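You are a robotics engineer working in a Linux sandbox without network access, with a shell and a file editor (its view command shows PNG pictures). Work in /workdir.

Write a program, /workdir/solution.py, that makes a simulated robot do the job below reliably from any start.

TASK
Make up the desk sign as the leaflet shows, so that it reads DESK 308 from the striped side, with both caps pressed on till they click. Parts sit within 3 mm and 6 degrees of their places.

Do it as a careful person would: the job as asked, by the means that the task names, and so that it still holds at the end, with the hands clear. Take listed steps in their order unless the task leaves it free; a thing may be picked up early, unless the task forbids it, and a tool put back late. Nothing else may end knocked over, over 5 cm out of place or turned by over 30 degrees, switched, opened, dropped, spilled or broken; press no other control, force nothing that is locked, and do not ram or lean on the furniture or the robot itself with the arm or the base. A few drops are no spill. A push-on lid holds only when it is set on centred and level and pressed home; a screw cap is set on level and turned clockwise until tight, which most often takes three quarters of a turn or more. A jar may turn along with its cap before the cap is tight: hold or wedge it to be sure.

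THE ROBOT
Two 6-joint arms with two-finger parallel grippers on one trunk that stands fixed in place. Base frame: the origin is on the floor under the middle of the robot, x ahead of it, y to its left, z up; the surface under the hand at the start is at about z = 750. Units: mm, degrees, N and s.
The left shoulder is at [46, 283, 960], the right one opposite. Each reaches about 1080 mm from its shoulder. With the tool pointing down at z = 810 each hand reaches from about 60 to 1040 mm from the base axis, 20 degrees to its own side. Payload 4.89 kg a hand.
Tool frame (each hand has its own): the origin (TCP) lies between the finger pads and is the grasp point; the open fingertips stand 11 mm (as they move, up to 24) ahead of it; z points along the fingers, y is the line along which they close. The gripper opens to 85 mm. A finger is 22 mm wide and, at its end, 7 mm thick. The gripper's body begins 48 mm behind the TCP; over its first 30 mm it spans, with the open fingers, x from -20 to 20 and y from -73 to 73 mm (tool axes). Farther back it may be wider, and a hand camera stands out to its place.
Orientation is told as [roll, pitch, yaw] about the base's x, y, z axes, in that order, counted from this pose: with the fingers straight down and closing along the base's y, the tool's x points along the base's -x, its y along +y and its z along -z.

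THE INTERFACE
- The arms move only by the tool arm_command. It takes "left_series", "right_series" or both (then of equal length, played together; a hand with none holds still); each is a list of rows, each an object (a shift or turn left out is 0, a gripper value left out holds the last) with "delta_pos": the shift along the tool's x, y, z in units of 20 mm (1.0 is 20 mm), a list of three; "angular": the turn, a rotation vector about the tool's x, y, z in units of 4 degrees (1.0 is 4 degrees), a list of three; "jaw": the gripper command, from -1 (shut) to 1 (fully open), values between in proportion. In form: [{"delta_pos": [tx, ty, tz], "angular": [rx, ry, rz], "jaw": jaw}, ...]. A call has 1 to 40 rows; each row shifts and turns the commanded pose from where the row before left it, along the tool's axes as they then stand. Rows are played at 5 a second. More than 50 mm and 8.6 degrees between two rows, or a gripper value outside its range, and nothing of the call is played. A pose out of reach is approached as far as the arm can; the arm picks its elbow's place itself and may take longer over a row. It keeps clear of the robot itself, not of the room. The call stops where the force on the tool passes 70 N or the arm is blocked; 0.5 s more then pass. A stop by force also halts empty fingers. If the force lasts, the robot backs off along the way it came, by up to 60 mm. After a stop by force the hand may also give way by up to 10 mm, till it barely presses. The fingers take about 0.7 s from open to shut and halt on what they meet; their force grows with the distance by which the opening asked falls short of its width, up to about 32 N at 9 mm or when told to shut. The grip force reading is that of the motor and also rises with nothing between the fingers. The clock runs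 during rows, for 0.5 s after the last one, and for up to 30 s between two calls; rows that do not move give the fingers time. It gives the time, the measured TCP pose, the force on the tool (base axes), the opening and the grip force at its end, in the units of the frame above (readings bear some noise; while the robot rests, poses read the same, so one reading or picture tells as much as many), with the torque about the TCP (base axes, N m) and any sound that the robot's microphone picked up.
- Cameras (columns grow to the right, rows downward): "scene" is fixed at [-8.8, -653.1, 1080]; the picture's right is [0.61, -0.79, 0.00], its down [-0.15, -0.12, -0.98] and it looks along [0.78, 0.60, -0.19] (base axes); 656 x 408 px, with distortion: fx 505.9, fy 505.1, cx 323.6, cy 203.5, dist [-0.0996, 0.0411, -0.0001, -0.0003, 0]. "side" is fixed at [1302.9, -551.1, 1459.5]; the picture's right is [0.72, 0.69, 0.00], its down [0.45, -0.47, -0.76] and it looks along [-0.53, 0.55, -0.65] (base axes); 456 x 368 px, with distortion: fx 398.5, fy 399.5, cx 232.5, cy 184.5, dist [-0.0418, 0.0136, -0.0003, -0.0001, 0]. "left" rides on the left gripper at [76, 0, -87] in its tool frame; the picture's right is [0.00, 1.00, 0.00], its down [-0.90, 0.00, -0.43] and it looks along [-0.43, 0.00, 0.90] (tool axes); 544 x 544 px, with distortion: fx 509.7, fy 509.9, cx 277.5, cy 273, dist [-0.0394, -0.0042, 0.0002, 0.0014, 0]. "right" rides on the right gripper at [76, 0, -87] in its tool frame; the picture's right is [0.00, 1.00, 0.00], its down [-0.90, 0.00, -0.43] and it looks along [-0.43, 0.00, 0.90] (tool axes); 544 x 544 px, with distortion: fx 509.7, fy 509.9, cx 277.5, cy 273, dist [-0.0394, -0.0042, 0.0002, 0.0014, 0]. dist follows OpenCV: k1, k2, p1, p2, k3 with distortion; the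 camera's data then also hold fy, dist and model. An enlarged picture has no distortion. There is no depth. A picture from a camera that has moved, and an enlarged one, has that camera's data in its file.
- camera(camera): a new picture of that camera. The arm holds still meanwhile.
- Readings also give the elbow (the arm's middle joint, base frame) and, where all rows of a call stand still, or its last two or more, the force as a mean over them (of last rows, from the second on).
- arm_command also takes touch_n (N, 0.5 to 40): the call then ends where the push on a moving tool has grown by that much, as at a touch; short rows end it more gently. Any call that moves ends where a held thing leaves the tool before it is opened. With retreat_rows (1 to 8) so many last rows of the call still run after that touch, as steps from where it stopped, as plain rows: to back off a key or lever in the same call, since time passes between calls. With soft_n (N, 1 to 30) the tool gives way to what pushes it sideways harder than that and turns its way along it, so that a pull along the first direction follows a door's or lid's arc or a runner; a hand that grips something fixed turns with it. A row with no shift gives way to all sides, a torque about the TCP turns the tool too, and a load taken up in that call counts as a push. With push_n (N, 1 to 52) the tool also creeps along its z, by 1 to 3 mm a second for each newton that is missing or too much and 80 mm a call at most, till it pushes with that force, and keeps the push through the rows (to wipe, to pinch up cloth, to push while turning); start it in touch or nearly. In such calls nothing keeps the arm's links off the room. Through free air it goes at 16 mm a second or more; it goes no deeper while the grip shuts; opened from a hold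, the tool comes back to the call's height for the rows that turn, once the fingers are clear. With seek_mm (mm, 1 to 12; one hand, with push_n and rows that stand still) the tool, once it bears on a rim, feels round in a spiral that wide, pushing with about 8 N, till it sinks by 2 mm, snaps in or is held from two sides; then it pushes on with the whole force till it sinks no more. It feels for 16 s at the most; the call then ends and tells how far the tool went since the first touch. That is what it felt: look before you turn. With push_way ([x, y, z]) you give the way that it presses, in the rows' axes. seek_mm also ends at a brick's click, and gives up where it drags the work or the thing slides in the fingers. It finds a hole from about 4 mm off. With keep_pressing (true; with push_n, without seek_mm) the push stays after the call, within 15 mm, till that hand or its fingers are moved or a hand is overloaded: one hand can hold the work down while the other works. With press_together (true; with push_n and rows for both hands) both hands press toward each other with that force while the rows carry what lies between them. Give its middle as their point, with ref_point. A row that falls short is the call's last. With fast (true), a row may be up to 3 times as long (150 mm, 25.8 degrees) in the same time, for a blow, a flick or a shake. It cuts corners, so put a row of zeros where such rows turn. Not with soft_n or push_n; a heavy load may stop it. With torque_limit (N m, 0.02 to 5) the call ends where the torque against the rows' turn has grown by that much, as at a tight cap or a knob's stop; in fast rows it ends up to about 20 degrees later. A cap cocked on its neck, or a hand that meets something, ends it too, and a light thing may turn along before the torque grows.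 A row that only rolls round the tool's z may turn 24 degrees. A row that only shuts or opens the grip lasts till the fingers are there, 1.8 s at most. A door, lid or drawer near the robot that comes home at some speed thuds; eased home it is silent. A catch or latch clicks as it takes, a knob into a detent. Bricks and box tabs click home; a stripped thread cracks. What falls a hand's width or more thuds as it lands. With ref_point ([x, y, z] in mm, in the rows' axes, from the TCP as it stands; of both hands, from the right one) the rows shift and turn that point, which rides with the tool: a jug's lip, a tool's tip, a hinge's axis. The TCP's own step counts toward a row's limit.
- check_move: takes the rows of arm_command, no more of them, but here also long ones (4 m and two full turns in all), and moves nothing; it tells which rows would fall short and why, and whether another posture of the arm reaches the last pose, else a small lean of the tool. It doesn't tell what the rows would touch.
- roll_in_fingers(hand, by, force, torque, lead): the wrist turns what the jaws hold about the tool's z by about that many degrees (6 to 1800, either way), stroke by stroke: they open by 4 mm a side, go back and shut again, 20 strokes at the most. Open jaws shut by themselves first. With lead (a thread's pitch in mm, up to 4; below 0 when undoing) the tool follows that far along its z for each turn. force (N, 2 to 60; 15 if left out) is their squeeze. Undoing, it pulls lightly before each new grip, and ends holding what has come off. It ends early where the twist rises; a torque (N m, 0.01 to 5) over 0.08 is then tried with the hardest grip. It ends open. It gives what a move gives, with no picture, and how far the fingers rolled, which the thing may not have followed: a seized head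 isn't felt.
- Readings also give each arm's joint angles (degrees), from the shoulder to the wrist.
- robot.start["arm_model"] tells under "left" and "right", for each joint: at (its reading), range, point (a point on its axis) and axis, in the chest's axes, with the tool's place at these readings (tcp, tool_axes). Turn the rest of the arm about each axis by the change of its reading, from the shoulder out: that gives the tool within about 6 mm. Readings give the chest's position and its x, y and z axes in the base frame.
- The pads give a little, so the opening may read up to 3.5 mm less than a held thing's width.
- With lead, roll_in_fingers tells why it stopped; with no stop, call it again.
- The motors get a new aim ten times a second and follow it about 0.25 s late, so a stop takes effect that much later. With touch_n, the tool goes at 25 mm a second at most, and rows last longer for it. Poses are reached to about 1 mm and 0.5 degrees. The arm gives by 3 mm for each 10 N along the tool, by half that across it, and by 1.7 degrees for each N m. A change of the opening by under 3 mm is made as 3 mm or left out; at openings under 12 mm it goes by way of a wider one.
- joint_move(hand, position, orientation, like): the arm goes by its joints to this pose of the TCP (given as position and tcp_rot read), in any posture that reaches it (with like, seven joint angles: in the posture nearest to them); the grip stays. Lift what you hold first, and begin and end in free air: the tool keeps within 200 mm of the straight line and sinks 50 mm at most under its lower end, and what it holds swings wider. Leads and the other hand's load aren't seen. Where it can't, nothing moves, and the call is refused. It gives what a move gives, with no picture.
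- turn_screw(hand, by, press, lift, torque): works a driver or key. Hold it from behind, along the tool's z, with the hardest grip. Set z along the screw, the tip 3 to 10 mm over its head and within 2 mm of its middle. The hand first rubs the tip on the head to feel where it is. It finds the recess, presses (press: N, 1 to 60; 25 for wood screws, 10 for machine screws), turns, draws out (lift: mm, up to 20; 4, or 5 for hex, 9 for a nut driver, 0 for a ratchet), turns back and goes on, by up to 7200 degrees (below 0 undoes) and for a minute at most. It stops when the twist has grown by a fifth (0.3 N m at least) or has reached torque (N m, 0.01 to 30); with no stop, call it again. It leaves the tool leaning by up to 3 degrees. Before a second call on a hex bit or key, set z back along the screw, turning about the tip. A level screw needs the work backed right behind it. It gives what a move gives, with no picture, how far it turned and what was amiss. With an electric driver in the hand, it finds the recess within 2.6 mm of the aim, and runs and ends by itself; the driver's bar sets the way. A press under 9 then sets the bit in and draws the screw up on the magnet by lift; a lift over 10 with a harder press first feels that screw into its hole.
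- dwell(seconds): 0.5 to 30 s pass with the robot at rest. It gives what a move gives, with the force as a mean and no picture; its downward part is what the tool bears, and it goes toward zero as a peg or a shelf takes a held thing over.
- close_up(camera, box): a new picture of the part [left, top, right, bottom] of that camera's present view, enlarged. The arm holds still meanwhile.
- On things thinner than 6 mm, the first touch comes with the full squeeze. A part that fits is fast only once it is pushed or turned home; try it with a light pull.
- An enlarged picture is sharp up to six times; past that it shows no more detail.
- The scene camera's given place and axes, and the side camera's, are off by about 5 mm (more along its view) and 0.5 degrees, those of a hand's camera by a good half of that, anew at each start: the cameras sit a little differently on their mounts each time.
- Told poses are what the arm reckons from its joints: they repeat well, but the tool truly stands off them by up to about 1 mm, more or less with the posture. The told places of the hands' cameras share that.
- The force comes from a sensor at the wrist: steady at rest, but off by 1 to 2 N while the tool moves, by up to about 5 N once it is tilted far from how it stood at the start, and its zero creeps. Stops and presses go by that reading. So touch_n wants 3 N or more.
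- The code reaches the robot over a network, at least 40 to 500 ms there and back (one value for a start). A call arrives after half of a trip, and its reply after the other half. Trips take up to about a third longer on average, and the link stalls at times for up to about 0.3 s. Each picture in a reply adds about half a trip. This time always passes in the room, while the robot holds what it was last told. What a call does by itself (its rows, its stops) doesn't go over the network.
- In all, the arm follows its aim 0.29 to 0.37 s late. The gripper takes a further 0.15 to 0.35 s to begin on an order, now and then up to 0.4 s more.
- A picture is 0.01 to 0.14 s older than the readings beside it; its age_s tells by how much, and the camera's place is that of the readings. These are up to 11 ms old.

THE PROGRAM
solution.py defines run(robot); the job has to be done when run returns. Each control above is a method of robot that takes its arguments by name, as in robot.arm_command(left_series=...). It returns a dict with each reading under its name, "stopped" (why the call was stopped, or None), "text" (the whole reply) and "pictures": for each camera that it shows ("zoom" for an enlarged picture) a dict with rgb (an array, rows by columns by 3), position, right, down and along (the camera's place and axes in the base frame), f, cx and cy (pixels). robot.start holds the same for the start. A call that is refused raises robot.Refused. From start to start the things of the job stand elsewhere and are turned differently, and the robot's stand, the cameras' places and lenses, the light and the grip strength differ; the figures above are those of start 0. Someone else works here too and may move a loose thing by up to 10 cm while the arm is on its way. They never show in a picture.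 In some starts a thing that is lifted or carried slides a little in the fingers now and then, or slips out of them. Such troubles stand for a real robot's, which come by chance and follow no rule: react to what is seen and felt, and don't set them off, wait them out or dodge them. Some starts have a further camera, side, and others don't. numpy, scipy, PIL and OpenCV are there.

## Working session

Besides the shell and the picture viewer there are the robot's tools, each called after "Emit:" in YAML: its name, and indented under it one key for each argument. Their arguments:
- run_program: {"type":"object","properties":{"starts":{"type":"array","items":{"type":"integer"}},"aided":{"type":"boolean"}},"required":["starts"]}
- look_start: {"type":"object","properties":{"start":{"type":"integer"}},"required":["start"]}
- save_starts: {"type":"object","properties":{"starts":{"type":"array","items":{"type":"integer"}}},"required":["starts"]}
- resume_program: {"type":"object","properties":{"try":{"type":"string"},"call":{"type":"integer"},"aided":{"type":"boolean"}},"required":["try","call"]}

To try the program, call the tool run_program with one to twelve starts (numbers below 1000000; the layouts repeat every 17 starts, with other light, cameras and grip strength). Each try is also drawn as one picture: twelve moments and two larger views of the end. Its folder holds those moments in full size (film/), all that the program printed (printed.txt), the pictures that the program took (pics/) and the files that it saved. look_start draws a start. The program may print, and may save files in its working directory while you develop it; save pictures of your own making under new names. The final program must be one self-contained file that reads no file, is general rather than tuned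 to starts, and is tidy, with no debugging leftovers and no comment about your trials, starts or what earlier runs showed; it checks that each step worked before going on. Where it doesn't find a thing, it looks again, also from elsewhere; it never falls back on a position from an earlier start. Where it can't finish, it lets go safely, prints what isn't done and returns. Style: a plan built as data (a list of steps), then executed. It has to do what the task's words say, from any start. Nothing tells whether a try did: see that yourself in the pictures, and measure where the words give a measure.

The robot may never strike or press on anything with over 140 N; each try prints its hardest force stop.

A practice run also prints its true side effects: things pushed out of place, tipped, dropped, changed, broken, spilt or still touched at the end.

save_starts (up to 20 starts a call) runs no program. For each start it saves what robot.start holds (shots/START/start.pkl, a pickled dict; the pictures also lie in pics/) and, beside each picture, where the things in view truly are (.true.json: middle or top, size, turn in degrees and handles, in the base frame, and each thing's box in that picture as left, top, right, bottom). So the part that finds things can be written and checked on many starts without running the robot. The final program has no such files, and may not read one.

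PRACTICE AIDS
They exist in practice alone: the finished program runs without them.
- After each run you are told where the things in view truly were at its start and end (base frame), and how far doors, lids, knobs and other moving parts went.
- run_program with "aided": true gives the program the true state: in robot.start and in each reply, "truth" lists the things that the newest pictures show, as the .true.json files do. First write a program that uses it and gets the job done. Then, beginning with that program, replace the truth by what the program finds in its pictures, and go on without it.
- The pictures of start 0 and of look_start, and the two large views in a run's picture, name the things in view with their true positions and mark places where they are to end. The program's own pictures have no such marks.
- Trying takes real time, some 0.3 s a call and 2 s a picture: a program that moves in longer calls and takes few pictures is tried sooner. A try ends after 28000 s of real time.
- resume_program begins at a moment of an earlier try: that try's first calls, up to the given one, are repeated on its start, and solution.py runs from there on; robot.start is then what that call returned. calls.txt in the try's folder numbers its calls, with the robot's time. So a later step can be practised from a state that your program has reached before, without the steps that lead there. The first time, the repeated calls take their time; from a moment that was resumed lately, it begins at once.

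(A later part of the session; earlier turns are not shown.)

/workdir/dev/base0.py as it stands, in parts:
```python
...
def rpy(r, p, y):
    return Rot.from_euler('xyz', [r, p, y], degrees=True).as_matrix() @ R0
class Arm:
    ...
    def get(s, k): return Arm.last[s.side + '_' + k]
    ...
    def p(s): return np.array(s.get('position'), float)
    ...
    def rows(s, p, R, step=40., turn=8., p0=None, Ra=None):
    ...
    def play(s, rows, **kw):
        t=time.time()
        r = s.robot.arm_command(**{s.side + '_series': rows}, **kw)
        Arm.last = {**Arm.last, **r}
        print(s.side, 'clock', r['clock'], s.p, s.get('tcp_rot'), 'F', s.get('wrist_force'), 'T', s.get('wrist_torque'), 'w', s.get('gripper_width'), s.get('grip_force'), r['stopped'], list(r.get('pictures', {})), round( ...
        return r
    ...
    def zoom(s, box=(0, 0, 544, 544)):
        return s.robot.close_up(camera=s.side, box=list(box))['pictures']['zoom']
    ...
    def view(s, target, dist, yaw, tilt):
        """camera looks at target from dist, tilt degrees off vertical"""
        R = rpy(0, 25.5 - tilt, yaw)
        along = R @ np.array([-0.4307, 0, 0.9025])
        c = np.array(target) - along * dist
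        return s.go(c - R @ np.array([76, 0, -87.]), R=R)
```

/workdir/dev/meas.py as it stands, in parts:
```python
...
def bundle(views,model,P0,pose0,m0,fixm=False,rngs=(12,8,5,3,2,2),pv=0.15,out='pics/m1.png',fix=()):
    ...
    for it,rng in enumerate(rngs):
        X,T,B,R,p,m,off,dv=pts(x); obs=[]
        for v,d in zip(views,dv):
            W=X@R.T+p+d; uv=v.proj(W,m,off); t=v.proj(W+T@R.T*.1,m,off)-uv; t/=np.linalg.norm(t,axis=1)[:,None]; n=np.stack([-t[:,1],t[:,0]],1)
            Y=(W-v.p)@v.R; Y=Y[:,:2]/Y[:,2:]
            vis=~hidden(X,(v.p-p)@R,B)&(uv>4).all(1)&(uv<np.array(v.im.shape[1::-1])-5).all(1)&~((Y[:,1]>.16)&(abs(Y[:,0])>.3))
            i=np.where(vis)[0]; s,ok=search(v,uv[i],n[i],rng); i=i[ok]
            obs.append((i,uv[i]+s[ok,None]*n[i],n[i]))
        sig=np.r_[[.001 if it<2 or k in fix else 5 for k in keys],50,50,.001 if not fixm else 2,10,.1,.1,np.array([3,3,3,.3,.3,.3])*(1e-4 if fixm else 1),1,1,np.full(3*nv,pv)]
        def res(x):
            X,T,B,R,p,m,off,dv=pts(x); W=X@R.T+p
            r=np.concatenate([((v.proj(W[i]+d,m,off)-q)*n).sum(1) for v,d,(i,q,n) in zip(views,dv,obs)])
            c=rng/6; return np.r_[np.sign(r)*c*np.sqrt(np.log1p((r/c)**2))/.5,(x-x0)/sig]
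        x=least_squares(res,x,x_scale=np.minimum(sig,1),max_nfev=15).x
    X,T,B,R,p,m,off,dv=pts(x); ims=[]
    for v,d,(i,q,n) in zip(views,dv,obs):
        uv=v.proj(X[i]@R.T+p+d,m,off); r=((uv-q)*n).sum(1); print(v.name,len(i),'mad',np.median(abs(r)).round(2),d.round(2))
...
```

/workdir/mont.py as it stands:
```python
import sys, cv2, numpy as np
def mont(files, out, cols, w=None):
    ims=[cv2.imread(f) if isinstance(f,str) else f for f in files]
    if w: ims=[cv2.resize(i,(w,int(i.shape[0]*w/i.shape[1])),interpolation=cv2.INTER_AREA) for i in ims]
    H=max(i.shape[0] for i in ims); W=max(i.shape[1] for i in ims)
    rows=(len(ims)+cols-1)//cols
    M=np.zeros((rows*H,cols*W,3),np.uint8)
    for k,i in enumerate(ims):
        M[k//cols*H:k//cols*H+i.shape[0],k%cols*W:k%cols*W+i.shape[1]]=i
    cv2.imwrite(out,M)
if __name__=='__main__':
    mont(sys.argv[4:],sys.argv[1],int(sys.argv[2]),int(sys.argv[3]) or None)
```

```bash
cd /workdir; sed -i 's/.001 if not fixm else 2/.001/' dev/meas.py; python3 dev/m3.py | head -3; cat dev/base0.py > solution.py; cat >> solution.py <<'EOF'
import sys
np.set_printoptions(suppress=True)
def run(robot):
    sys.stdout=open('log.txt','w',buffering=1)
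    L, A = Arm(robot,'left'), Arm(robot,'right')
    Z=np.array([0,0,1.])
    def U(a): return np.array([np.cos(np.radians(a)),np.sin(np.radians(a)),0])
    def q(rows,**kw):
        r=robot.arm_command(right_series=rows,**kw); Arm.last=r; return r
    def go(p,yaw,**kw): return q(A.rows(np.array(p,float),rpy(0,0,yaw),**kw)+[{}])
    def fine(p,yaw,tol=.2):
        R=rpy(0,0,yaw); out=[]
        for k in range(8):
            e=p-A.p; out.append((R.T@e).round(1).tolist())
            if abs(R.T@e)[:2].max()<tol: break
            v=np.array([4,1,4.])
            q([{'delta_pos':(R.T@v/20).tolist()},{'delta_pos':(R.T@(-v+e*(1 if k==0 else .6))/20).tolist()},{}])
        print('fine',out,A.get('tcp_rot'))
    def rep(n,r,p): print(n,(A.R.T@(A.p-p)).round(1),A.get('tcp_rot'),A.get('wrist_force'),A.get('gripper_width'),A.get('grip_force'),(r['stopped'] or '')[:200],{k:v for k,v in r.items() if k[:5] not in('left_','right','chest','text','clock','stopp','pictu','truth')})
    def camrel():
        z=A.zoom((187,200,367,380)); print('   camrel',(A.R.T@(z['position']-A.p)).round(2))
    S=np.array([660.66,10.49,750]); sy=-130.6
    L.go([560,400,1050])
    B=np.array([944.2,-287.5,750]); by=-101.5
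    for off,slot in ((0,-58.2),(75,4.6)):
        T=B+U(by)*off
        q([{'jaw':-.3}]); go(T+Z*120,by+180); fine(T+Z*100,by+180); camrel(); go(T+Z*62,by+180,step=10); fine(T+Z*62,by+180)
        r=q([{'jaw':-1}]); rep('grip',r,T+Z*62); d=A.R.T@(A.p-T-Z*62); camrel()
        go(A.p+Z*20,by+180,step=5); go(A.p+Z*120,by+180)
        G=S+U(sy)*slot+Z*(27+56)+rpy(0,0,sy+180)@[d[0],0,d[2]]
        go(G+Z*100,sy+180); go(G+Z*3,sy+180,step=20); fine(G+Z*2,sy+180); camrel()
        for k in range(4):
            r=q([{'delta_pos':[0,0,.1]}]*(2 if k==0 else 3),touch_n=5); rep('down',r,G)
            if r['stopped']: break
        if A.p[2]>G[2]-3:
            r=q([{}]*5,push_n=8,seek_mm=2); rep('seek',r,G); print(r['text'][-400:])
        camrel()
        q([{'jaw':-.5}]); go(A.p+Z*120,sy+180)
    T=np.array([704.58,-307.85,750]); ry=66.3
    q([{'jaw':0}]); go(T+Z*150,ry); go(T+Z*28,ry,step=20); fine(T+Z*28,ry); r=q([{'jaw':-1}]); rep('grip',r,T+Z*28); d=A.R.T@(A.p-T-Z*28)
    go(A.p+Z*200,ry); A.zoom()
    A.go([700,-100,1050],R=Rot.from_euler('x',70,degrees=True).as_matrix()@rpy(0,0,0))
    L.go([630,180,1000],R=Rot.from_euler('x',-100,degrees=True).as_matrix()@rpy(0,0,0)); L.zoom(); L.zoom((190,40,370,220))
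    L.go([560,400,1050]); go([700,-100,1000],0)
    G=S+Z*(90+28)+rpy(0,0,sy+180)@[d[0],0,d[2]]
    go(G+Z*60,sy+180); go(G+Z*3,sy+180,step=20); fine(G+Z*2,sy+180); A.zoom()
    for k in range(4):
        r=q([{'delta_pos':[0,0,.1]}]*4,touch_n=8); rep('rail down',r,G)
        if r['stopped']: break
    q([{'jaw':-.2}]); go(A.p+Z*120,sy+180); A.zoom()
    T=np.array([819.4,-116.05,750]); go(T+Z*150,0); go(T+Z*27,0,step=20); fine(T+Z*27,0); r=q([{'jaw':-1}]); rep('grip',r,T+Z*27); d=A.R.T@(A.p-T-Z*27)
    go(A.p+Z*200,0); A.zoom((207,280,347,420))
    A.go([700,-100,1050],R=Rot.from_euler('x',70,degrees=True).as_matrix()@rpy(0,0,0))
    L.go([680,120,1020],R=Rot.from_euler('x',-100,degrees=True).as_matrix()@rpy(0,0,0)); L.zoom((200,110,380,290))
    L.go([560,400,1050]); go([700,-100,1000],0)
    G=S-U(sy)*110+Z*(90+27)+rpy(0,0,0)@[d[0],0,d[2]]
    go(G+Z*60,0); go(G+Z*3,0,step=20); fine(G+Z*2,0); A.zoom((207,240,347,380))
    for k in range(12):
        r=q([{'delta_pos':[0,0,.1]},{},{}]); rep('cap down',r,G)
        if A.get('wrist_force')[2]>45: break
    q([{'jaw':-.2}]); go(A.p+Z*120,0); A.view(S+Z*50,300,-41,60); A.zoom()
EOF
```

```text
036 381 mad 0.12 [-0.  0. -0.]
{'bx': 104.8, 'by': 23.99, 'c0': -74.98, 'c1': 0.01, 'c2': 75.0, 'w': 17.64, 'W': 41.77, 't': 2.5, 'h': 62.05}
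pose [ 9.4476e+02 -2.8765e+02  7.5000e+02 -1.0150e+02  5.0000e-02 -1.0000e-02] mount [-0.544, -3.251, -6.155, 0.076, 0.05, 0.236] off [-0.23 -1.  ]
```

Emit:
run_program:
  starts: [0]

```text
start 0: the program ran to its end; ended at 215 s after 136 calls; force stops 0; side effects: none; picture: runs/007_start0/film.png
truly, at the start (base frame, mm): sign stand middle [661.0, 10.0, 795.0], turned -131.0 degrees; word tile middle [944.0, -288.0, 784.0], turned -101.0 degrees; number three tile middle [929.0, -361.0, 784.0], turned -101.0 degrees; number zero tile middle [834.0, 150.0, 784.0], turned -106.0 degrees; number eight tile middle [865.0, 256.0, 784.0], turned -106.0 degrees; top rail middle [705.0, -308.0, 757.0], turned 66.0 degrees; post cap middle [847.0, 0.0, 758.0], turned -76.0 degrees; post cap middle [820.0, -116.0, 758.0], turned -11.0 degrees; number five tile middle [850.0, 203.0, 784.0], turned -106.0 degrees; slotted block middle [850.0, 203.0, 759.0], turned -106.0 degrees
truly, at the end (base frame, mm): sign stand middle [661.0, 11.0, 795.0], turned -131.0 degrees; word tile middle [699.0, 54.0, 794.0], turned -131.0 degrees; number three tile middle [936.0, -497.0, 768.0], turned -168.0 degrees; number zero tile middle [834.0, 150.0, 784.0], turned -106.0 degrees; number eight tile middle [865.0, 256.0, 784.0], turned -106.0 degrees; top rail middle [661.0, 10.0, 825.0], turned 49.0 degrees; post cap middle [847.0, 0.0, 758.0], turned -76.0 degrees; post cap middle [732.0, 94.0, 840.0], turned -6.0 degrees; number five tile middle [850.0, 203.0, 784.0], turned -106.0 degrees; slotted block middle [850.0, 203.0, 759.0], turned -106.0 degrees
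```

```bash
cd /workdir; cat $(find runs/007_start0 -name log.txt) | grep -v '^->\|clock'; python3 mont.py pics/m1.png 5 360 runs/007_start0/pics/*zoom.png
```

```text
fine [[-0.6, -0.1, 19.9], [-0.2, -0.3, 0.3], [0.5, -0.3, 0.1], [-0.3, -0.0, 0.1], [0.5, 0.4, -0.4], [0.3, -0.1, -0.2], [0.3, -0.1, 0.0], [-0.7, -0.1, 0.5]] [-0.1, 0.1, 78.6]
   camrel [ 76.05   0.36 -86.27]
fine [[-0.1, -0.4, -0.7], [0.1, -0.2, 0.5], [0.2, 0.1, 0.0], [0.1, -0.0, 0.4]] [0.1, -0.2, 78.6]
grip [-0.2  0.  -0.3] [0.2, -0.2, 78.6] [-0.2, 0.4, -0.1] 4.8 29.3  {}
   camrel [ 76.24   0.47 -86.27]
fine [[0.5, 0.3, 6.2], [0.8, 0.7, 6.1], [0.7, 0.2, 6.0], [0.8, 1.3, 3.9], [1.0, -0.6, 1.7], [0.8, -0.5, 0.9], [0.8, -0.4, 0.1], [0.7, -0.1, -0.2]] [-0.4, -1.0, 49.5]
   camrel [ 76.3    0.41 -86.45]
down [ 0.  -0.   1.3] [-0.4, -0.8, 49.5] [0.2, 3.2, 29.9] 4.8 29.5  {}
down [ 0.5 -0.1  7.8] [-0.2, -0.8, 49.5] [-0.8, 3.3, 30.2] 4.8 29.3  {}
down [ 0.6  0.2 14. ] [-0.2, -0.7, 49.5] [-2.7, 2.7, 30.3] 4.8 29.1  {}
down [ 0.7 -0.  19.5] [-0.2, -0.7, 49.5] [-2.5, 2.2, 30.3] 4.8 29.4  {}
   camrel [ 76.     0.44 -86.14]
fine [[0.2, 0.7, 19.8], [0.3, -0.5, 0.3], [-0.2, 0.3, 0.2], [-0.0, 0.4, 0.0], [0.3, -0.8, -0.4], [-0.0, -0.0, -0.4]] [0.1, 0.4, 78.7]
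   camrel [ 76.07   0.16 -86.57]
fine [[0.6, -0.5, 0.3], [0.1, 0.4, -0.2], [-0.5, 0.3, 0.0], [0.2, -0.4, -0.4], [-0.5, 0.2, -0.2], [0.3, -0.6, 0.1], [0.1, 0.9, 0.7], [-0.1, -0.2, -0.7]] [0.2, -0.3, 78.7]
grip [-0.2  0.2 -0.5] [0.2, -0.3, 78.7] [0.1, -0.1, 0.6] 4.8 29.2  {}
   camrel [ 76.03   0.31 -86.2 ]
fine [[0.1, -0.5, 1.6], [-0.3, 0.7, 0.4], [0.2, -0.0, -0.1], [0.0, -0.1, -0.1]] [0.3, 0.0, 49.3]
   camrel [ 75.82   0.27 -86.4 ]
down [-0.  -0.   2.2] [0.3, 0.0, 49.3] [0.0, 0.6, 0.3] 0.0 25.5  {}
down [-0.3 -0.2  8.5] [0.3, 0.0, 49.3] [0.1, 0.5, 0.8] 0.0 25.7  {}
down [-0.1 -0.2 14.1] [0.3, 0.0, 49.3] [-0.4, 0.4, 0.7] 0.0 26.0  {}
down [-0.1 -0.1 20. ] [0.3, 0.0, 49.3] [-0.4, 0.4, 0.8] 0.0 26.0  {}
   camrel [ 76.1    0.29 -86.1 ]
fine [[-0.5, -0.7, 0.0], [0.2, 0.3, 0.1], [-0.0, 0.3, 0.2], [0.1, 0.4, 0.3], [0.0, -0.1, 0.1]] [-0.2, 0.2, 66.4]
grip [ 0.1 -0.1  0. ] [-0.2, 0.2, 66.4] [0.3, 0.4, -0.1] 16.0 31.7  {}
fine [[0.3, 0.0, 1.5], [0.1, 0.1, 0.6]] [-0.2, 0.4, 49.3]
rail down [ 0.6 -0.   6.2] [-0.1, 0.4, 49.4] [-0.3, 0.4, -0.7] 16.0 32.1  {}
rail down [ 0.4  0.  13.9] [-0.2, 0.4, 49.3] [-0.3, 0.4, -0.6] 16.0 32.0  {}
rail down [ 0.2  0.3 22. ] [-0.1, 0.3, 49.3] [-0.3, 0.5, -0.5] 16.0 32.0  {}
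rail down [ 0.1  0.  22.1] [-0.1, 0.3, 49.3] [-0.6, 0.2, 0.3] 16.0 31.5 stopped in row 4 (right hand): the force on the tool changed by as much as was asked; the commanded pose now lies on the row's line, as far along as the tool got {}
fine [[0.5, -0.1, 0.7], [-0.1, 0.5, -0.8], [0.3, -0.0, 0.0], [0.2, -0.2, 0.0], [0.0, 0.2, -0.2]] [-0.2, -0.4, -0.2]
grip [ 0.  -0.1  0.1] [-0.2, -0.4, -0.2] [0.4, 0.4, -0.1] 15.6 32.1  {}
fine [[0.3, 0.1, 0.6], [0.4, -0.1, -0.3], [0.1, 0.3, 0.4], [0.3, -0.2, 0.2], [-0.1, -0.2, 0.2]] [0.0, -0.3, 0.0]
cap down [-0.1 -0.1 -0.1] [0.0, -0.3, 0.0] [0.0, 0.6, 0.4] 15.6 32.2  {}
cap down [ 0.1 -0.2  1.6] [0.0, -0.3, 0.0] [-0.2, 0.5, 0.3] 15.6 31.4  {}
cap down [ 0.2 -0.   3.7] [0.0, -0.3, 0.0] [-0.1, 0.7, 0.2] 15.6 31.7  {}
cap down [0.1 0.1 5.7] [0.0, -0.3, 0.0] [-0.4, 0.9, 0.4] 15.6 31.9  {}
cap down [ 0.1 -0.   6.8] [0.0, -0.3, 0.0] [-0.7, 0.7, 2.9] 15.6 32.2  {}
cap down [0.1 0.1 6.9] [0.0, -0.4, 0.0] [-1.1, 0.6, 6.5] 15.6 31.9  {}
cap down [0.1 0.2 7. ] [0.1, -0.4, 0.0] [-2.0, 0.0, 10.1] 15.6 31.7  {}
cap down [0.1 0.3 7. ] [0.1, -0.4, 0.0] [-2.7, -0.7, 13.8] 15.6 32.2  {}
cap down [0.1 0.3 7.1] [0.1, -0.5, 0.0] [-3.5, -1.3, 17.4] 15.6 31.7  {}
cap down [0.3 0.3 8.4] [0.1, -0.5, 0.0] [-3.8, -1.4, 18.5] 15.6 31.5  {'heard': 'snap'}
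cap down [0.1 0.1 9.7] [0.1, -0.6, 0.0] [-3.2, -1.2, 18.9] 15.6 32.1  {}
cap down [-0.   0.2 10.6] [0.0, -0.6, 0.0] [-3.6, -1.7, 20.8] 15.6 31.8  {}
```

View /workdir/pics/m1.png

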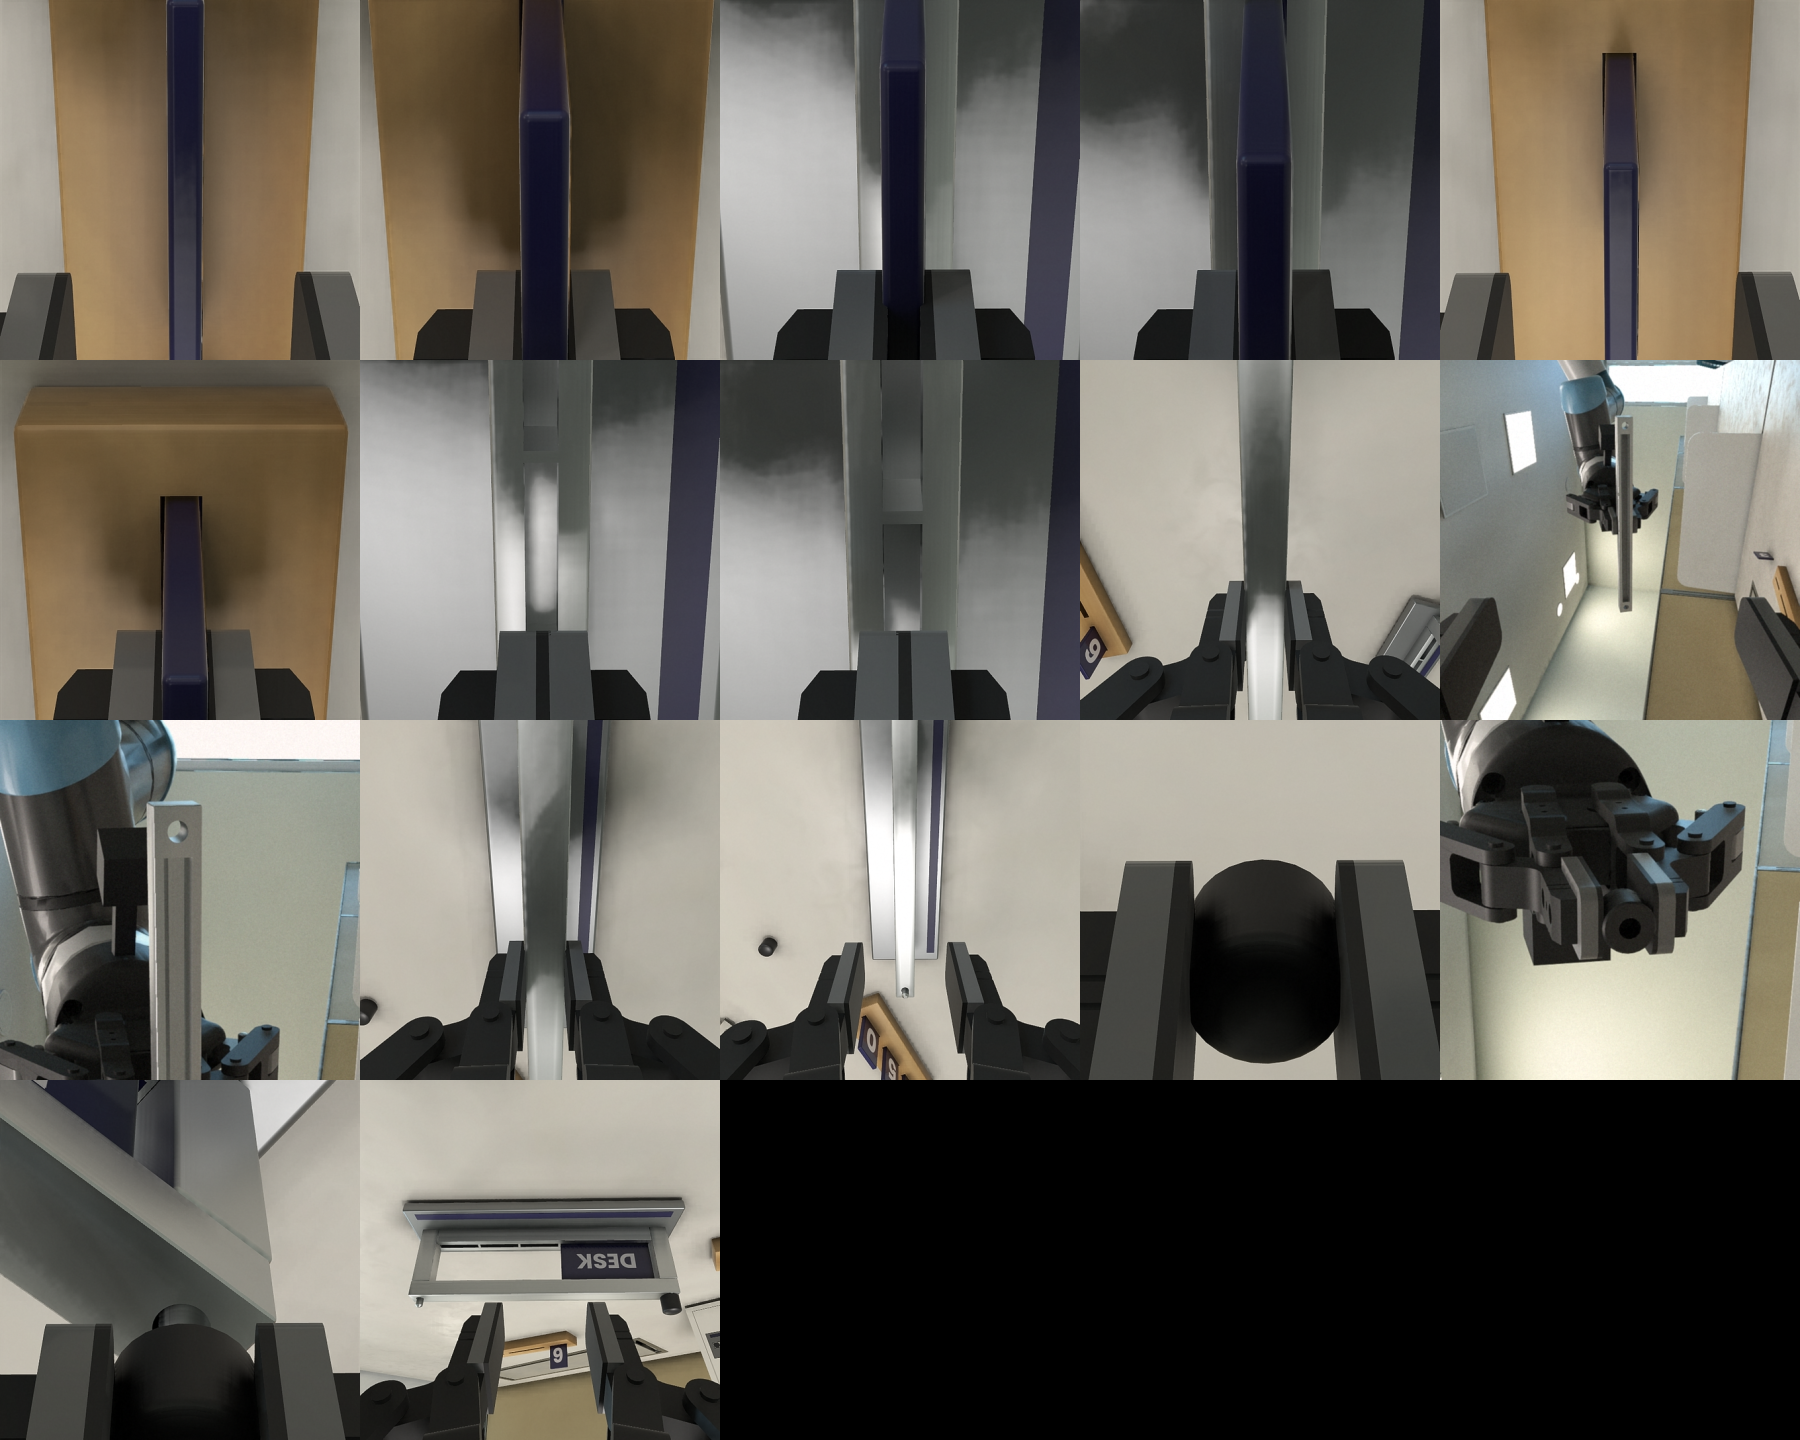

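View /workdir/runs/007_start0/film.png

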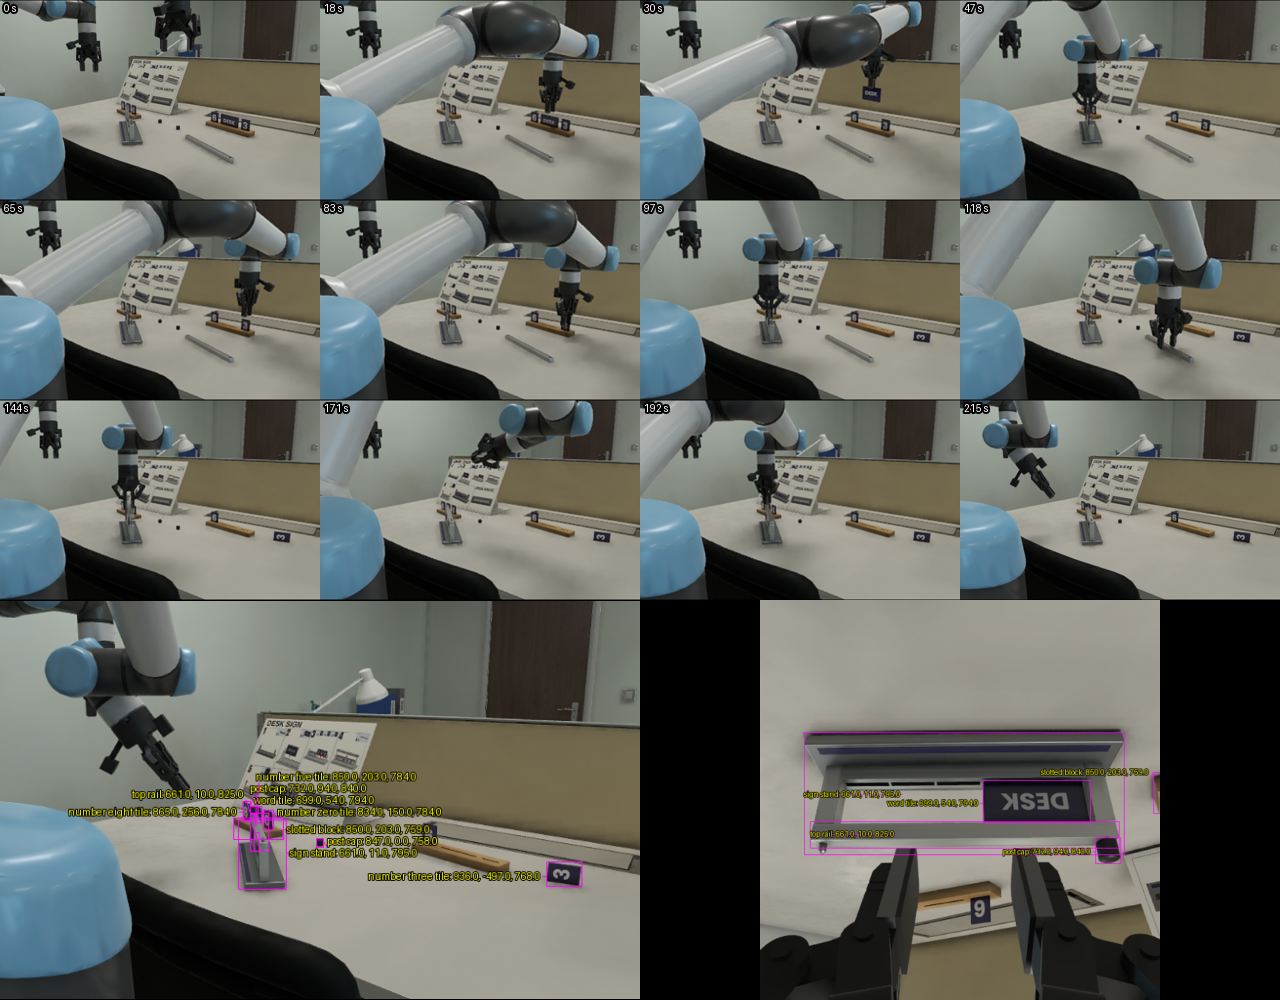

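```bash
cd /workdir; head -75 runs/007_start0/calls.txt | tr '\n' ';' | sed 's/ s arm_command//g'
```

```text
1 1.8;2 3.6;3 6.6;4 8.0;5 9.5;6 10.9;7 12.3;8 13.8;9 15.2;10 16.6;11 18.1;12 18.2 s close_up;13 20.2;14 21.6;15 23.0;16 24.5;17 26.5;18 26.7 s close_up;19 28.6;20 30.4;21 33.6;22 35.6;23 37.1;24 38.6;25 40.0;26 41.5;27 42.9;28 44.3;29 45.7;30 47.2;31 47.4 s close_up;32 48.7;33 50.1;34 51.5;35 53.0;36 53.1 s close_up;37 55.5;38 57.1;39 58.5;40 62.0;41 63.4;42 64.8;43 66.2;44 67.7;45 69.1;46 69.3 s close_up;47 71.2;48 72.7;49 74.1;50 75.5;51 76.9;52 78.3;53 79.7;54 81.2;55 82.6;56 84.0;57 84.2 s close_up;58 86.1;59 87.5;60 91.0;61 93.1;62 94.5;63 95.9;64 97.3;65 97.5 s close_up;66 98.9;67 100.3;68 101.7;69 103.1;70 103.3 s close_up;71 105.0;72 106.7;73 108.1;74 110.9;75 113.3;
```

```bash
cd /workdir; cat dev/base0.py > solution.py; cat >> solution.py <<'EOF'
import sys
np.set_printoptions(suppress=True)
def run(robot):
    sys.stdout=open('log.txt','w',buffering=1)
    A = Arm(robot,'right')
    def look(): robot.close_up(camera='scene',box=[425,150,545,280])
    A.play([{'jaw':-1}]); look()
    A.play([{'delta_pos':[0,0,-.25]}]*2); look()
    A.play([{'delta_pos':[0,0,-.25]}]*2); look()
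    A.play([{}]*10); look()
    for k in range(3):
        r=A.play([{'delta_pos':[0,0,-.5]}]*4); look(); print(r.get('heard'))
    A.play([{}]*20); look()
    A.play([{'delta_pos':[0,2,0]}]*3+[{'delta_pos':[0,-2,0]}]*3); look()
    A.play([{'delta_pos':[0,0,2]}]*2+[{'delta_pos':[0,0,-2]}]*2); look()
EOF
```

```text
(no output)
```

Emit:
resume_program:
  try: "runs/007_start0"
  call: 16

```text
start 0: the program ran to its end; ended at 49 s after 20 calls; force stops 0; side effects: sign word is still touched; picture: runs/008_start0/film.png
truly, at the start (base frame, mm): sign stand middle [661.0, 10.0, 795.0], turned -131.0 degrees; word tile middle [944.0, -288.0, 784.0], turned -101.0 degrees; number three tile middle [929.0, -361.0, 784.0], turned -101.0 degrees; number zero tile middle [834.0, 150.0, 784.0], turned -106.0 degrees; number eight tile middle [865.0, 256.0, 784.0], turned -106.0 degrees; top rail middle [705.0, -308.0, 757.0], turned 66.0 degrees; post cap middle [847.0, 0.0, 758.0], turned -76.0 degrees; post cap middle [820.0, -116.0, 758.0], turned -11.0 degrees; number five tile middle [850.0, 203.0, 784.0], turned -106.0 degrees; slotted block middle [850.0, 203.0, 759.0], turned -106.0 degrees
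truly, at the end (base frame, mm): sign stand middle [661.0, 10.0, 795.0], turned -131.0 degrees; word tile middle [943.0, -288.0, 903.0], turned -101.0 degrees; number three tile middle [929.0, -361.0, 784.0], turned -101.0 degrees; number zero tile middle [834.0, 150.0, 784.0], turned -106.0 degrees; number eight tile middle [865.0, 256.0, 784.0], turned -106.0 degrees; top rail middle [705.0, -308.0, 757.0], turned 66.0 degrees; post cap middle [847.0, 0.0, 758.0], turned -76.0 degrees; post cap middle [820.0, -116.0, 758.0], turned -11.0 degrees; number six tile middle [959.0, -214.0, 784.0], turned -101.0 degrees; slotted block middle [944.0, -288.0, 759.0], turned -101.0 degrees; number five tile middle [850.0, 203.0, 784.0], turned -106.0 degrees
```

Emit:
resume_program:
  try: "runs/007_start0"
  call: 55

```text
start 0: the program ran to its end; ended at 105 s after 20 calls; force stops 0; side effects: none; picture: runs/009_start0/film.png
truly, at the start (base frame, mm): sign stand middle [661.0, 10.0, 795.0], turned -131.0 degrees; word tile middle [944.0, -288.0, 784.0], turned -101.0 degrees; number three tile middle [929.0, -361.0, 784.0], turned -101.0 degrees; number zero tile middle [834.0, 150.0, 784.0], turned -106.0 degrees; number eight tile middle [865.0, 256.0, 784.0], turned -106.0 degrees; top rail middle [705.0, -308.0, 757.0], turned 66.0 degrees; post cap middle [847.0, 0.0, 758.0], turned -76.0 degrees; post cap middle [820.0, -116.0, 758.0], turned -11.0 degrees; number five tile middle [850.0, 203.0, 784.0], turned -106.0 degrees; slotted block middle [850.0, 203.0, 759.0], turned -106.0 degrees
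truly, at the end (base frame, mm): sign stand middle [661.0, 10.0, 795.0], turned -131.0 degrees; word tile middle [699.0, 54.0, 794.0], turned -131.0 degrees; number three tile middle [931.0, -361.0, 784.0], turned -101.0 degrees; number zero tile middle [834.0, 150.0, 784.0], turned -106.0 degrees; number eight tile middle [865.0, 256.0, 784.0], turned -106.0 degrees; top rail middle [705.0, -308.0, 757.0], turned 66.0 degrees; post cap middle [847.0, 0.0, 758.0], turned -76.0 degrees; post cap middle [820.0, -116.0, 758.0], turned -11.0 degrees; slotted block middle [944.0, -288.0, 759.0], turned -101.0 degrees; number six tile middle [959.0, -214.0, 784.0], turned -101.0 degrees; number five tile middle [850.0, 203.0, 784.0], turned -106.0 degrees
```

```bash
cd /workdir; cat runs/008_start0/log.txt runs/009_start0/log.txt | cut -c1-260; python3 mont.py pics/m1.png 10 180 runs/008_start0/pics/*zoom.png runs/009_start0/pics/*zoom.png
```

```text
right clock 26.5 [ 944.4 -287.3  812.4] [0.2, -0.2, 78.6] F [-0.2, 0.4, -0.1] T [-0.07, -0.02, 0.01] w 4.8 28.9 None [] 1.5
right clock 28.0 [ 944.2 -287.4  821.7] [0.2, -0.2, 78.6] F [-0.4, 0.3, -1.2] T [-0.06, -0.04, -0.01] w 4.8 29.4 None [] 1.2
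right clock 29.6 [ 944.2 -287.3  832.6] [0.1, -0.2, 78.6] F [0.0, 0.4, -0.8] T [-0.08, -0.06, -0.03] w 4.8 16.9 None [] 1.1
right clock 32.7 [ 944.2 -287.3  832.5] [0.1, -0.2, 78.6] F [-0.2, 0.2, -0.4] T [-0.08, -0.07, -0.04] w 4.8 29.1 None [] 2.6
right clock 34.8 [ 944.7 -287.3  872.4] [0.1, -0.2, 78.6] F [-0.3, 0.4, -1.3] T [-0.06, -0.03, 0.0] w 4.8 29.5 None [] 1.5
None
right clock 36.7 [ 944.  -287.8  912. ] [0.2, -0.2, 78.6] F [-0.4, 0.5, -0.7] T [-0.09, -0.05, -0.02] w 4.8 29.5 None [] 1.3
None
right clock 38.9 [ 943.2 -287.5  951.8] [0.0, -0.3, 78.6] F [-0.1, 0.4, -0.2] T [-0.06, -0.01, 0.0] w 4.8 29.7 None [] 1.6
None
right clock 44.1 [ 943.4 -287.5  951.8] [0.0, -0.3, 78.6] F [-0.1, 0.4, -0.3] T [-0.06, -0.02, 0.0] w 4.8 29.1 None [] 3.6
right clock 46.8 [ 943.2 -288.   953.3] [-0.1, -0.3, 78.6] F [-0.7, 0.4, -0.2] T [-0.08, -0.12, -0.02] w 4.8 29.1 None [] 2.2
right clock 48.8 [ 943.4 -287.8  951.7] [0.0, -0.3, 78.6] F [-0.2, 0.7, -0.7] T [-0.1, -0.01, -0.01] w 4.8 28.9 None [] 1.6
right clock 83.0 [ 930.9 -359.1  836. ] [-0.2, -0.7, 78.3] F [0.3, 0.3, 0.9] T [-0.07, 0.04, 0.0] w 0.0 26.2 None [] 0.9
right clock 84.6 [ 930.8 -359.2  845.4] [-0.2, -0.7, 78.3] F [-0.1, 0.6, -0.2] T [-0.08, -0.01, 0.0] w 0.0 25.9 None [] 0.9
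right clock 86.1 [ 930.9 -359.1  855.6] [-0.2, -0.7, 78.3] F [-0.3, 0.4, 0.0] T [-0.08, -0.06, 0.0] w 0.0 25.5 None [] 0.7
right clock 89.2 [ 930.9 -359.1  855.5] [-0.2, -0.7, 78.3] F [-0.3, 0.7, -0.2] T [-0.12, -0.05, 0.0] w 0.0 25.5 None [] 1.3
right clock 91.1 [ 930.9 -359.4  895.1] [-0.2, -0.7, 78.3] F [0.0, 0.1, -0.7] T [-0.02, -0.02, 0.01] w 0.0 25.9 None [] 0.9
None
right clock 93.0 [ 930.6 -360.3  935.4] [-0.3, -0.8, 78.3] F [-0.5, 0.5, -0.5] T [-0.1, -0.07, -0.01] w 0.0 25.7 None [] 0.9
None
right clock 95.0 [ 930.7 -360.2  975.1] [-0.2, -0.7, 78.3] F [-0.3, 0.6, 0.1] T [-0.11, -0.05, 0.0] w 0.0 25.4 None [] 0.9
None
right clock 100.1 [ 930.7 -360.2  975.4] [-0.2, -0.7, 78.3] F [-0.4, 0.9, 0.0] T [-0.15, -0.06, 0.0] w 0.0 25.6 None [] 2.4
right clock 102.6 [ 930.3 -361.2  974.4] [-0.1, -0.7, 78.3] F [0.1, 0.4, 0.2] T [-0.08, 0.02, 0.0] w 0.0 25.5 None [] 1.4
right clock 104.5 [ 930.6 -360.7  974.6] [-0.2, -0.7, 78.3] F [-0.3, 0.4, -0.2] T [-0.06, -0.04, -0.02] w 0.0 25.3 None [] 1.1
```

View /workdir/pics/m1.png

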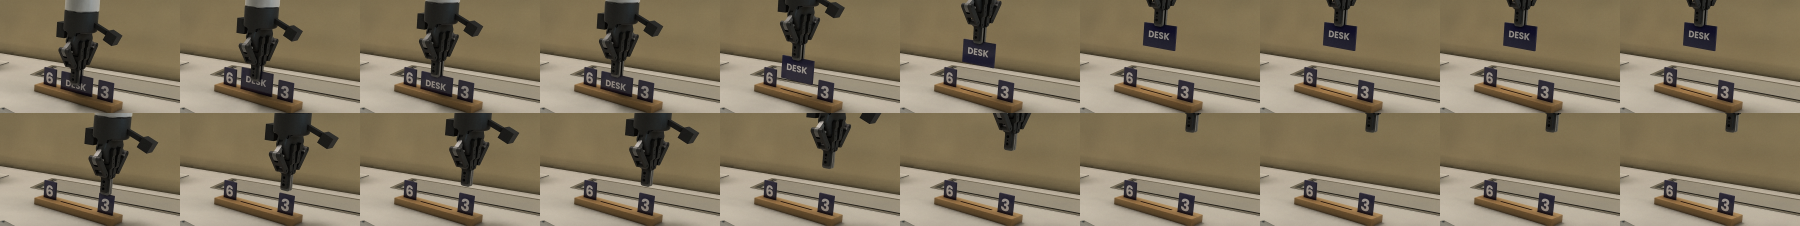

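```bash
cd /workdir; cat > dev/ortho.py <<'EOF'
import pickle,numpy as np,cv2,sys
sys.path.insert(0,'/workdir'); from mont import mont
ims=[]
for s in range(1,17):
    p=pickle.load(open(f'/workdir/shots/{s}/start.pkl','rb'))['pictures']['scene']
    X,Y=np.meshgrid(np.arange(1400,200,-4.),np.arange(800,-800,-4.),indexing='ij')
    P=np.stack([X,Y,X*0+750],-1)-p['position']; C=P@np.array([p['right'],p['down'],p['along']]).T
    x=C[...,0]/C[...,2]; y=C[...,1]/C[...,2]; r=x*x+y*y; k=1+p['dist'][0]*r+p['dist'][1]*r*r
    im=cv2.remap(p['rgb'][...,::-1].copy(),(x*k*p['f']+p['cx']).astype('f'),(y*k*p['fy']+p['cy']).astype('f'),1)
    for g in range(400,1400,200): cv2.line(im,(0,(1400-g)//4),(400,(1400-g)//4),(0,0,255) if g==1000 else (0,160,0),1)
    for g in range(-600,800,200): cv2.line(im,((800-g)//4,0),((800-g)//4,300),(0,0,255) if g==0 else (0,160,0),1)
    ims.append(im)
mont(ims,'pics/m1.png',4)
EOF
python3 dev/ortho.py; cat dev/base0.py > solution.py; cat >> solution.py <<'EOF'
import sys
np.set_printoptions(suppress=True)
def run(robot):
    sys.stdout=open('log.txt','w',buffering=1)
    L, A = Arm(robot,'left'), Arm(robot,'right')
    Z=np.array([0,0,1.])
    def U(a): return np.array([np.cos(np.radians(a)),np.sin(np.radians(a)),0])
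    def q(rows,**kw):
        r=robot.arm_command(right_series=rows,**kw); Arm.last=r
        if r['stopped'] and 'asked' not in r['stopped']: print(r['stopped'])
        return r
    def go(p,yaw,**kw): return q(A.rows(np.array(p,float),rpy(0,0,yaw),**kw)+[{}])
    S=np.array([660.66,10.49,750]); sy=-130.6; R=rpy(0,0,sy+180)
    G=S+U(sy)*-58.2+Z*(16+42)
    q([{'jaw':-.5}]); go(G+Z*30,sy+180); go(G+Z*10,sy+180); go(G,sy+180,step=5); q([{'jaw':-1}]); G=A.p+Z*11; print(A.p,A.get('gripper_width'))
    go(G+Z*3,sy+180,step=5)
    for d in [(0,y) for y in (-1.5,-1,-.7,-.4,0,.4,.7,1,1.5)]+[(x,0) for x in (-1.5,-1,-.7,-.4,0,.4,.7,1,1.5)]:
        go(G+Z*4+R@[*d,0],sy+180); go(G+Z*2+R@[*d,0],sy+180); a=R.T@(A.p-G)
        r=q([{'delta_pos':[0,0,.1]}]*4+[{}],touch_n=8); print(d,a.round(1),(R.T@(A.p-G)).round(1),A.get('tcp_rot'),A.get('wrist_force'),bool(r['stopped']))
        if r['stopped'] and max(map(abs,d))>.9:
            c=r['clock']; r=q([{}]*3,push_n=8,seek_mm=3); print('   seek',(R.T@(A.p-G)).round(1),A.get('wrist_force'),round(r['clock']-c),r['text'].split('\n')[-1][:300],r['stopped'])
        go(np.r_[A.p[:2],G[2]+3],sy+180,step=5)
EOF
```

```text
(no output)
```

View /workdir/pics/m1.png

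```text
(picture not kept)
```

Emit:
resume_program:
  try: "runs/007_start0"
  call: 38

```text
start 0: the program ran to its end; ended at 241 s after 86 calls; force stops 0; side effects: sign word is still touched; picture: runs/010_start0/film.png
truly, at the start (base frame, mm): sign stand middle [661.0, 10.0, 795.0], turned -131.0 degrees; word tile middle [944.0, -288.0, 784.0], turned -101.0 degrees; number three tile middle [929.0, -361.0, 784.0], turned -101.0 degrees; number zero tile middle [834.0, 150.0, 784.0], turned -106.0 degrees; number eight tile middle [865.0, 256.0, 784.0], turned -106.0 degrees; top rail middle [705.0, -308.0, 757.0], turned 66.0 degrees; post cap middle [847.0, 0.0, 758.0], turned -76.0 degrees; post cap middle [820.0, -116.0, 758.0], turned -11.0 degrees; number five tile middle [850.0, 203.0, 784.0], turned -106.0 degrees; slotted block middle [850.0, 203.0, 759.0], turned -106.0 degrees
truly, at the end (base frame, mm): sign stand middle [661.0, 11.0, 795.0], turned -131.0 degrees; word tile middle [700.0, 55.0, 796.0], turned -131.0 degrees; number three tile middle [929.0, -361.0, 784.0], turned -101.0 degrees; number zero tile middle [834.0, 150.0, 784.0], turned -106.0 degrees; number eight tile middle [865.0, 256.0, 784.0], turned -106.0 degrees; top rail middle [705.0, -308.0, 757.0], turned 66.0 degrees; post cap middle [847.0, 0.0, 758.0], turned -76.0 degrees; post cap middle [820.0, -116.0, 758.0], turned -11.0 degrees; number five tile middle [850.0, 203.0, 784.0], turned -106.0 degrees; slotted block middle [850.0, 203.0, 759.0], turned -106.0 degrees; number six tile middle [959.0, -214.0, 784.0], turned -101.0 degrees; desk sign leaflet middle [1078.0, 239.0, 883.0], turned -93.0 degrees; slotted block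 middle [944.0, -288.0, 759.0], turned -101.0 degrees
```

```bash
cd /workdir; cat runs/010_start0/log.txt
```

```text
[699.2  55.2 808.1] 4.8
(0, -1.5) [ 0.4 -0.3 -3.2] [ 0.3 -0.5 -3. ] [0.6, 0.3, 49.4] [-4.2, -0.1, 0.2] True
   seek [ 2.1  0.  -2.4] [-0.1, 1.0, 9.3] 18 chest axes: [[1.0, 0.0, 0.0002], [0.0, 1.0, 0.0], [-0.0002, 0.0, 1.0]] None
(0, -1) [ 1.1 -0.8 -3.1] [ 1.1 -0.8 -3. ] [0.2, 0.5, 49.3] [-2.2, -3.6, 1.4] True
stopped in row 3 (right hand): it sank and bears again, or is held from two sides; the commanded pose is now the measured one
   seek [ 2.7 -2.7 -1.8] [-2.1, -0.1, 0.4] 15 stopped in row 3 (right hand): it sank and bears again, or is held from two sides; the commanded pose is now the measured one stopped in row 3 (right hand): it sank and bears again, or is held from two sides; the commanded pose is now the measured one
(0, -0.7) [ 1.4 -1.  -3.6] [ 1.1 -1.1 -3. ] [0.0, 0.8, 49.4] [-5.4, -3.4, 0.7] True
(0, -0.4) [ 0.2 -1.2 -2.8] [ 0.4 -1.2 -2. ] [0.0, -0.4, 49.5] [-5.5, -3.8, 2.2] True
(0, 0) [-0.6 -0.8 -3. ] [-0.4 -0.7 -1.9] [0.3, -0.3, 49.3] [-1.4, -2.9, 0.5] True
(0, 0.4) [-0.5 -0.4 -3.2] [-0.2 -0.4 -2.2] [-0.1, -0.6, 49.3] [0.5, -2.3, 0.7] True
(0, 0.7) [-0.3  0.8 -3.7] [ 0.   0.8 -2.1] [-0.2, -0.3, 49.6] [1.6, -1.9, 1.0] True
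(0, 1) [-0.2  1.1 -3.7] [ 0.1  1.5 -2.3] [-0.3, -0.1, 49.5] [1.9, -2.5, 0.9] True
   seek [ 2.7 -0.7 -1.5] [-0.4, -2.8, 7.0] 17 chest axes: [[1.0, 0.0, 0.0002], [0.0, 1.0, 0.0001], [-0.0002, -0.0001, 1.0]] None
(0, 1.5) [ 1.2  0.8 -1.9] [ 1.5  0.8 -1.5] [0.1, 0.2, 49.3] [0.4, -0.7, 1.0] True
stopped in row 3 (right hand): it sank and bears again, or is held from two sides; the commanded pose is now the measured one
   seek [ 2.8 -0.3 -1.9] [0.1, 0.9, 0.2] 6 stopped in row 3 (right hand): it sank and bears again, or is held from two sides; the commanded pose is now the measured one stopped in row 3 (right hand): it sank and bears again, or is held from two sides; the commanded pose is now the measured one
(-1.5, 0) [-0.6 -0.4 -3. ] [-0.4 -0.2 -1.5] [-0.1, 0.0, 49.4] [-0.5, 0.7, 0.0] True
stopped in row 3 (right hand): it sank and bears again, or is held from two sides; the commanded pose is now the measured one
   seek [ 0.8 -0.7 -1.7] [-0.5, 1.1, 0.4] 6 stopped in row 3 (right hand): it sank and bears again, or is held from two sides; the commanded pose is now the measured one stopped in row 3 (right hand): it sank and bears again, or is held from two sides; the commanded pose is now the measured one
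(-1, 0) [-0.3 -0.1 -2. ] [-0.3 -0.  -1.1] [-0.1, -0.3, 49.6] [0.0, 0.0, 0.6] True
stopped in row 3 (right hand): it sank and bears again, or is held from two sides; the commanded pose is now the measured one
   seek [ 0.7 -0.4 -1.2] [-0.4, 1.4, 0.2] 6 stopped in row 3 (right hand): it sank and bears again, or is held from two sides; the commanded pose is now the measured one stopped in row 3 (right hand): it sank and bears again, or is held from two sides; the commanded pose is now the measured one
(-0.7, 0) [-0.1 -0.1 -2. ] [-0.4 -0.2 -1.3] [0.0, -0.1, 49.5] [0.1, 0.6, 0.8] True
(-0.4, 0) [-0.2  0.3 -2.2] [-0.4  0.  -1.2] [-0.1, -0.2, 49.4] [0.1, 0.0, 1.4] True
(0, 0) [-0.1 -0.  -1.2] [-0.2 -0.1 -1. ] [0.0, -0.2, 49.5] [0.3, 0.9, 0.5] True
(0.4, 0) [ 0.3  0.1 -2.9] [ 0.5 -0.  -1. ] [-0.1, -0.1, 49.4] [0.5, 1.5, 0.5] True
(0.7, 0) [ 0.3  0.  -2.6] [ 0.6 -0.1 -1. ] [0.0, 0.0, 49.4] [-0.3, 0.4, 0.5] True
(1, 0) [ 0.3 -0.1 -3.2] [ 0.3  0.  -0.8] [0.0, 0.0, 49.3] [-0.4, 0.6, 0.9] True
stopped in row 3 (right hand): it sank and bears again, or is held from two sides; the commanded pose is now the measured one
   seek [-0.2  0.5 -0.9] [-1.0, -0.4, 1.3] 7 stopped in row 3 (right hand): it sank and bears again, or is held from two sides; the commanded pose is now the measured one stopped in row 3 (right hand): it sank and bears again, or is held from two sides; the commanded pose is now the measured one
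(1.5, 0) [ 0.6  0.1 -2.9] [ 0.5  0.1 -0.8] [-0.1, -0.2, 49.2] [0.7, 0.7, 0.1] True
stopped in row 3 (right hand): it sank and bears again, or is held from two sides; the commanded pose is now the measured one
   seek [-0.2  0.6 -0.6] [-1.0, -0.1, 1.0] 8 stopped in row 3 (right hand): it sank and bears again, or is held from two sides; the commanded pose is now the measured one stopped in row 3 (right hand): it sank and bears again, or is held from two sides; the commanded pose is now the measured one
```

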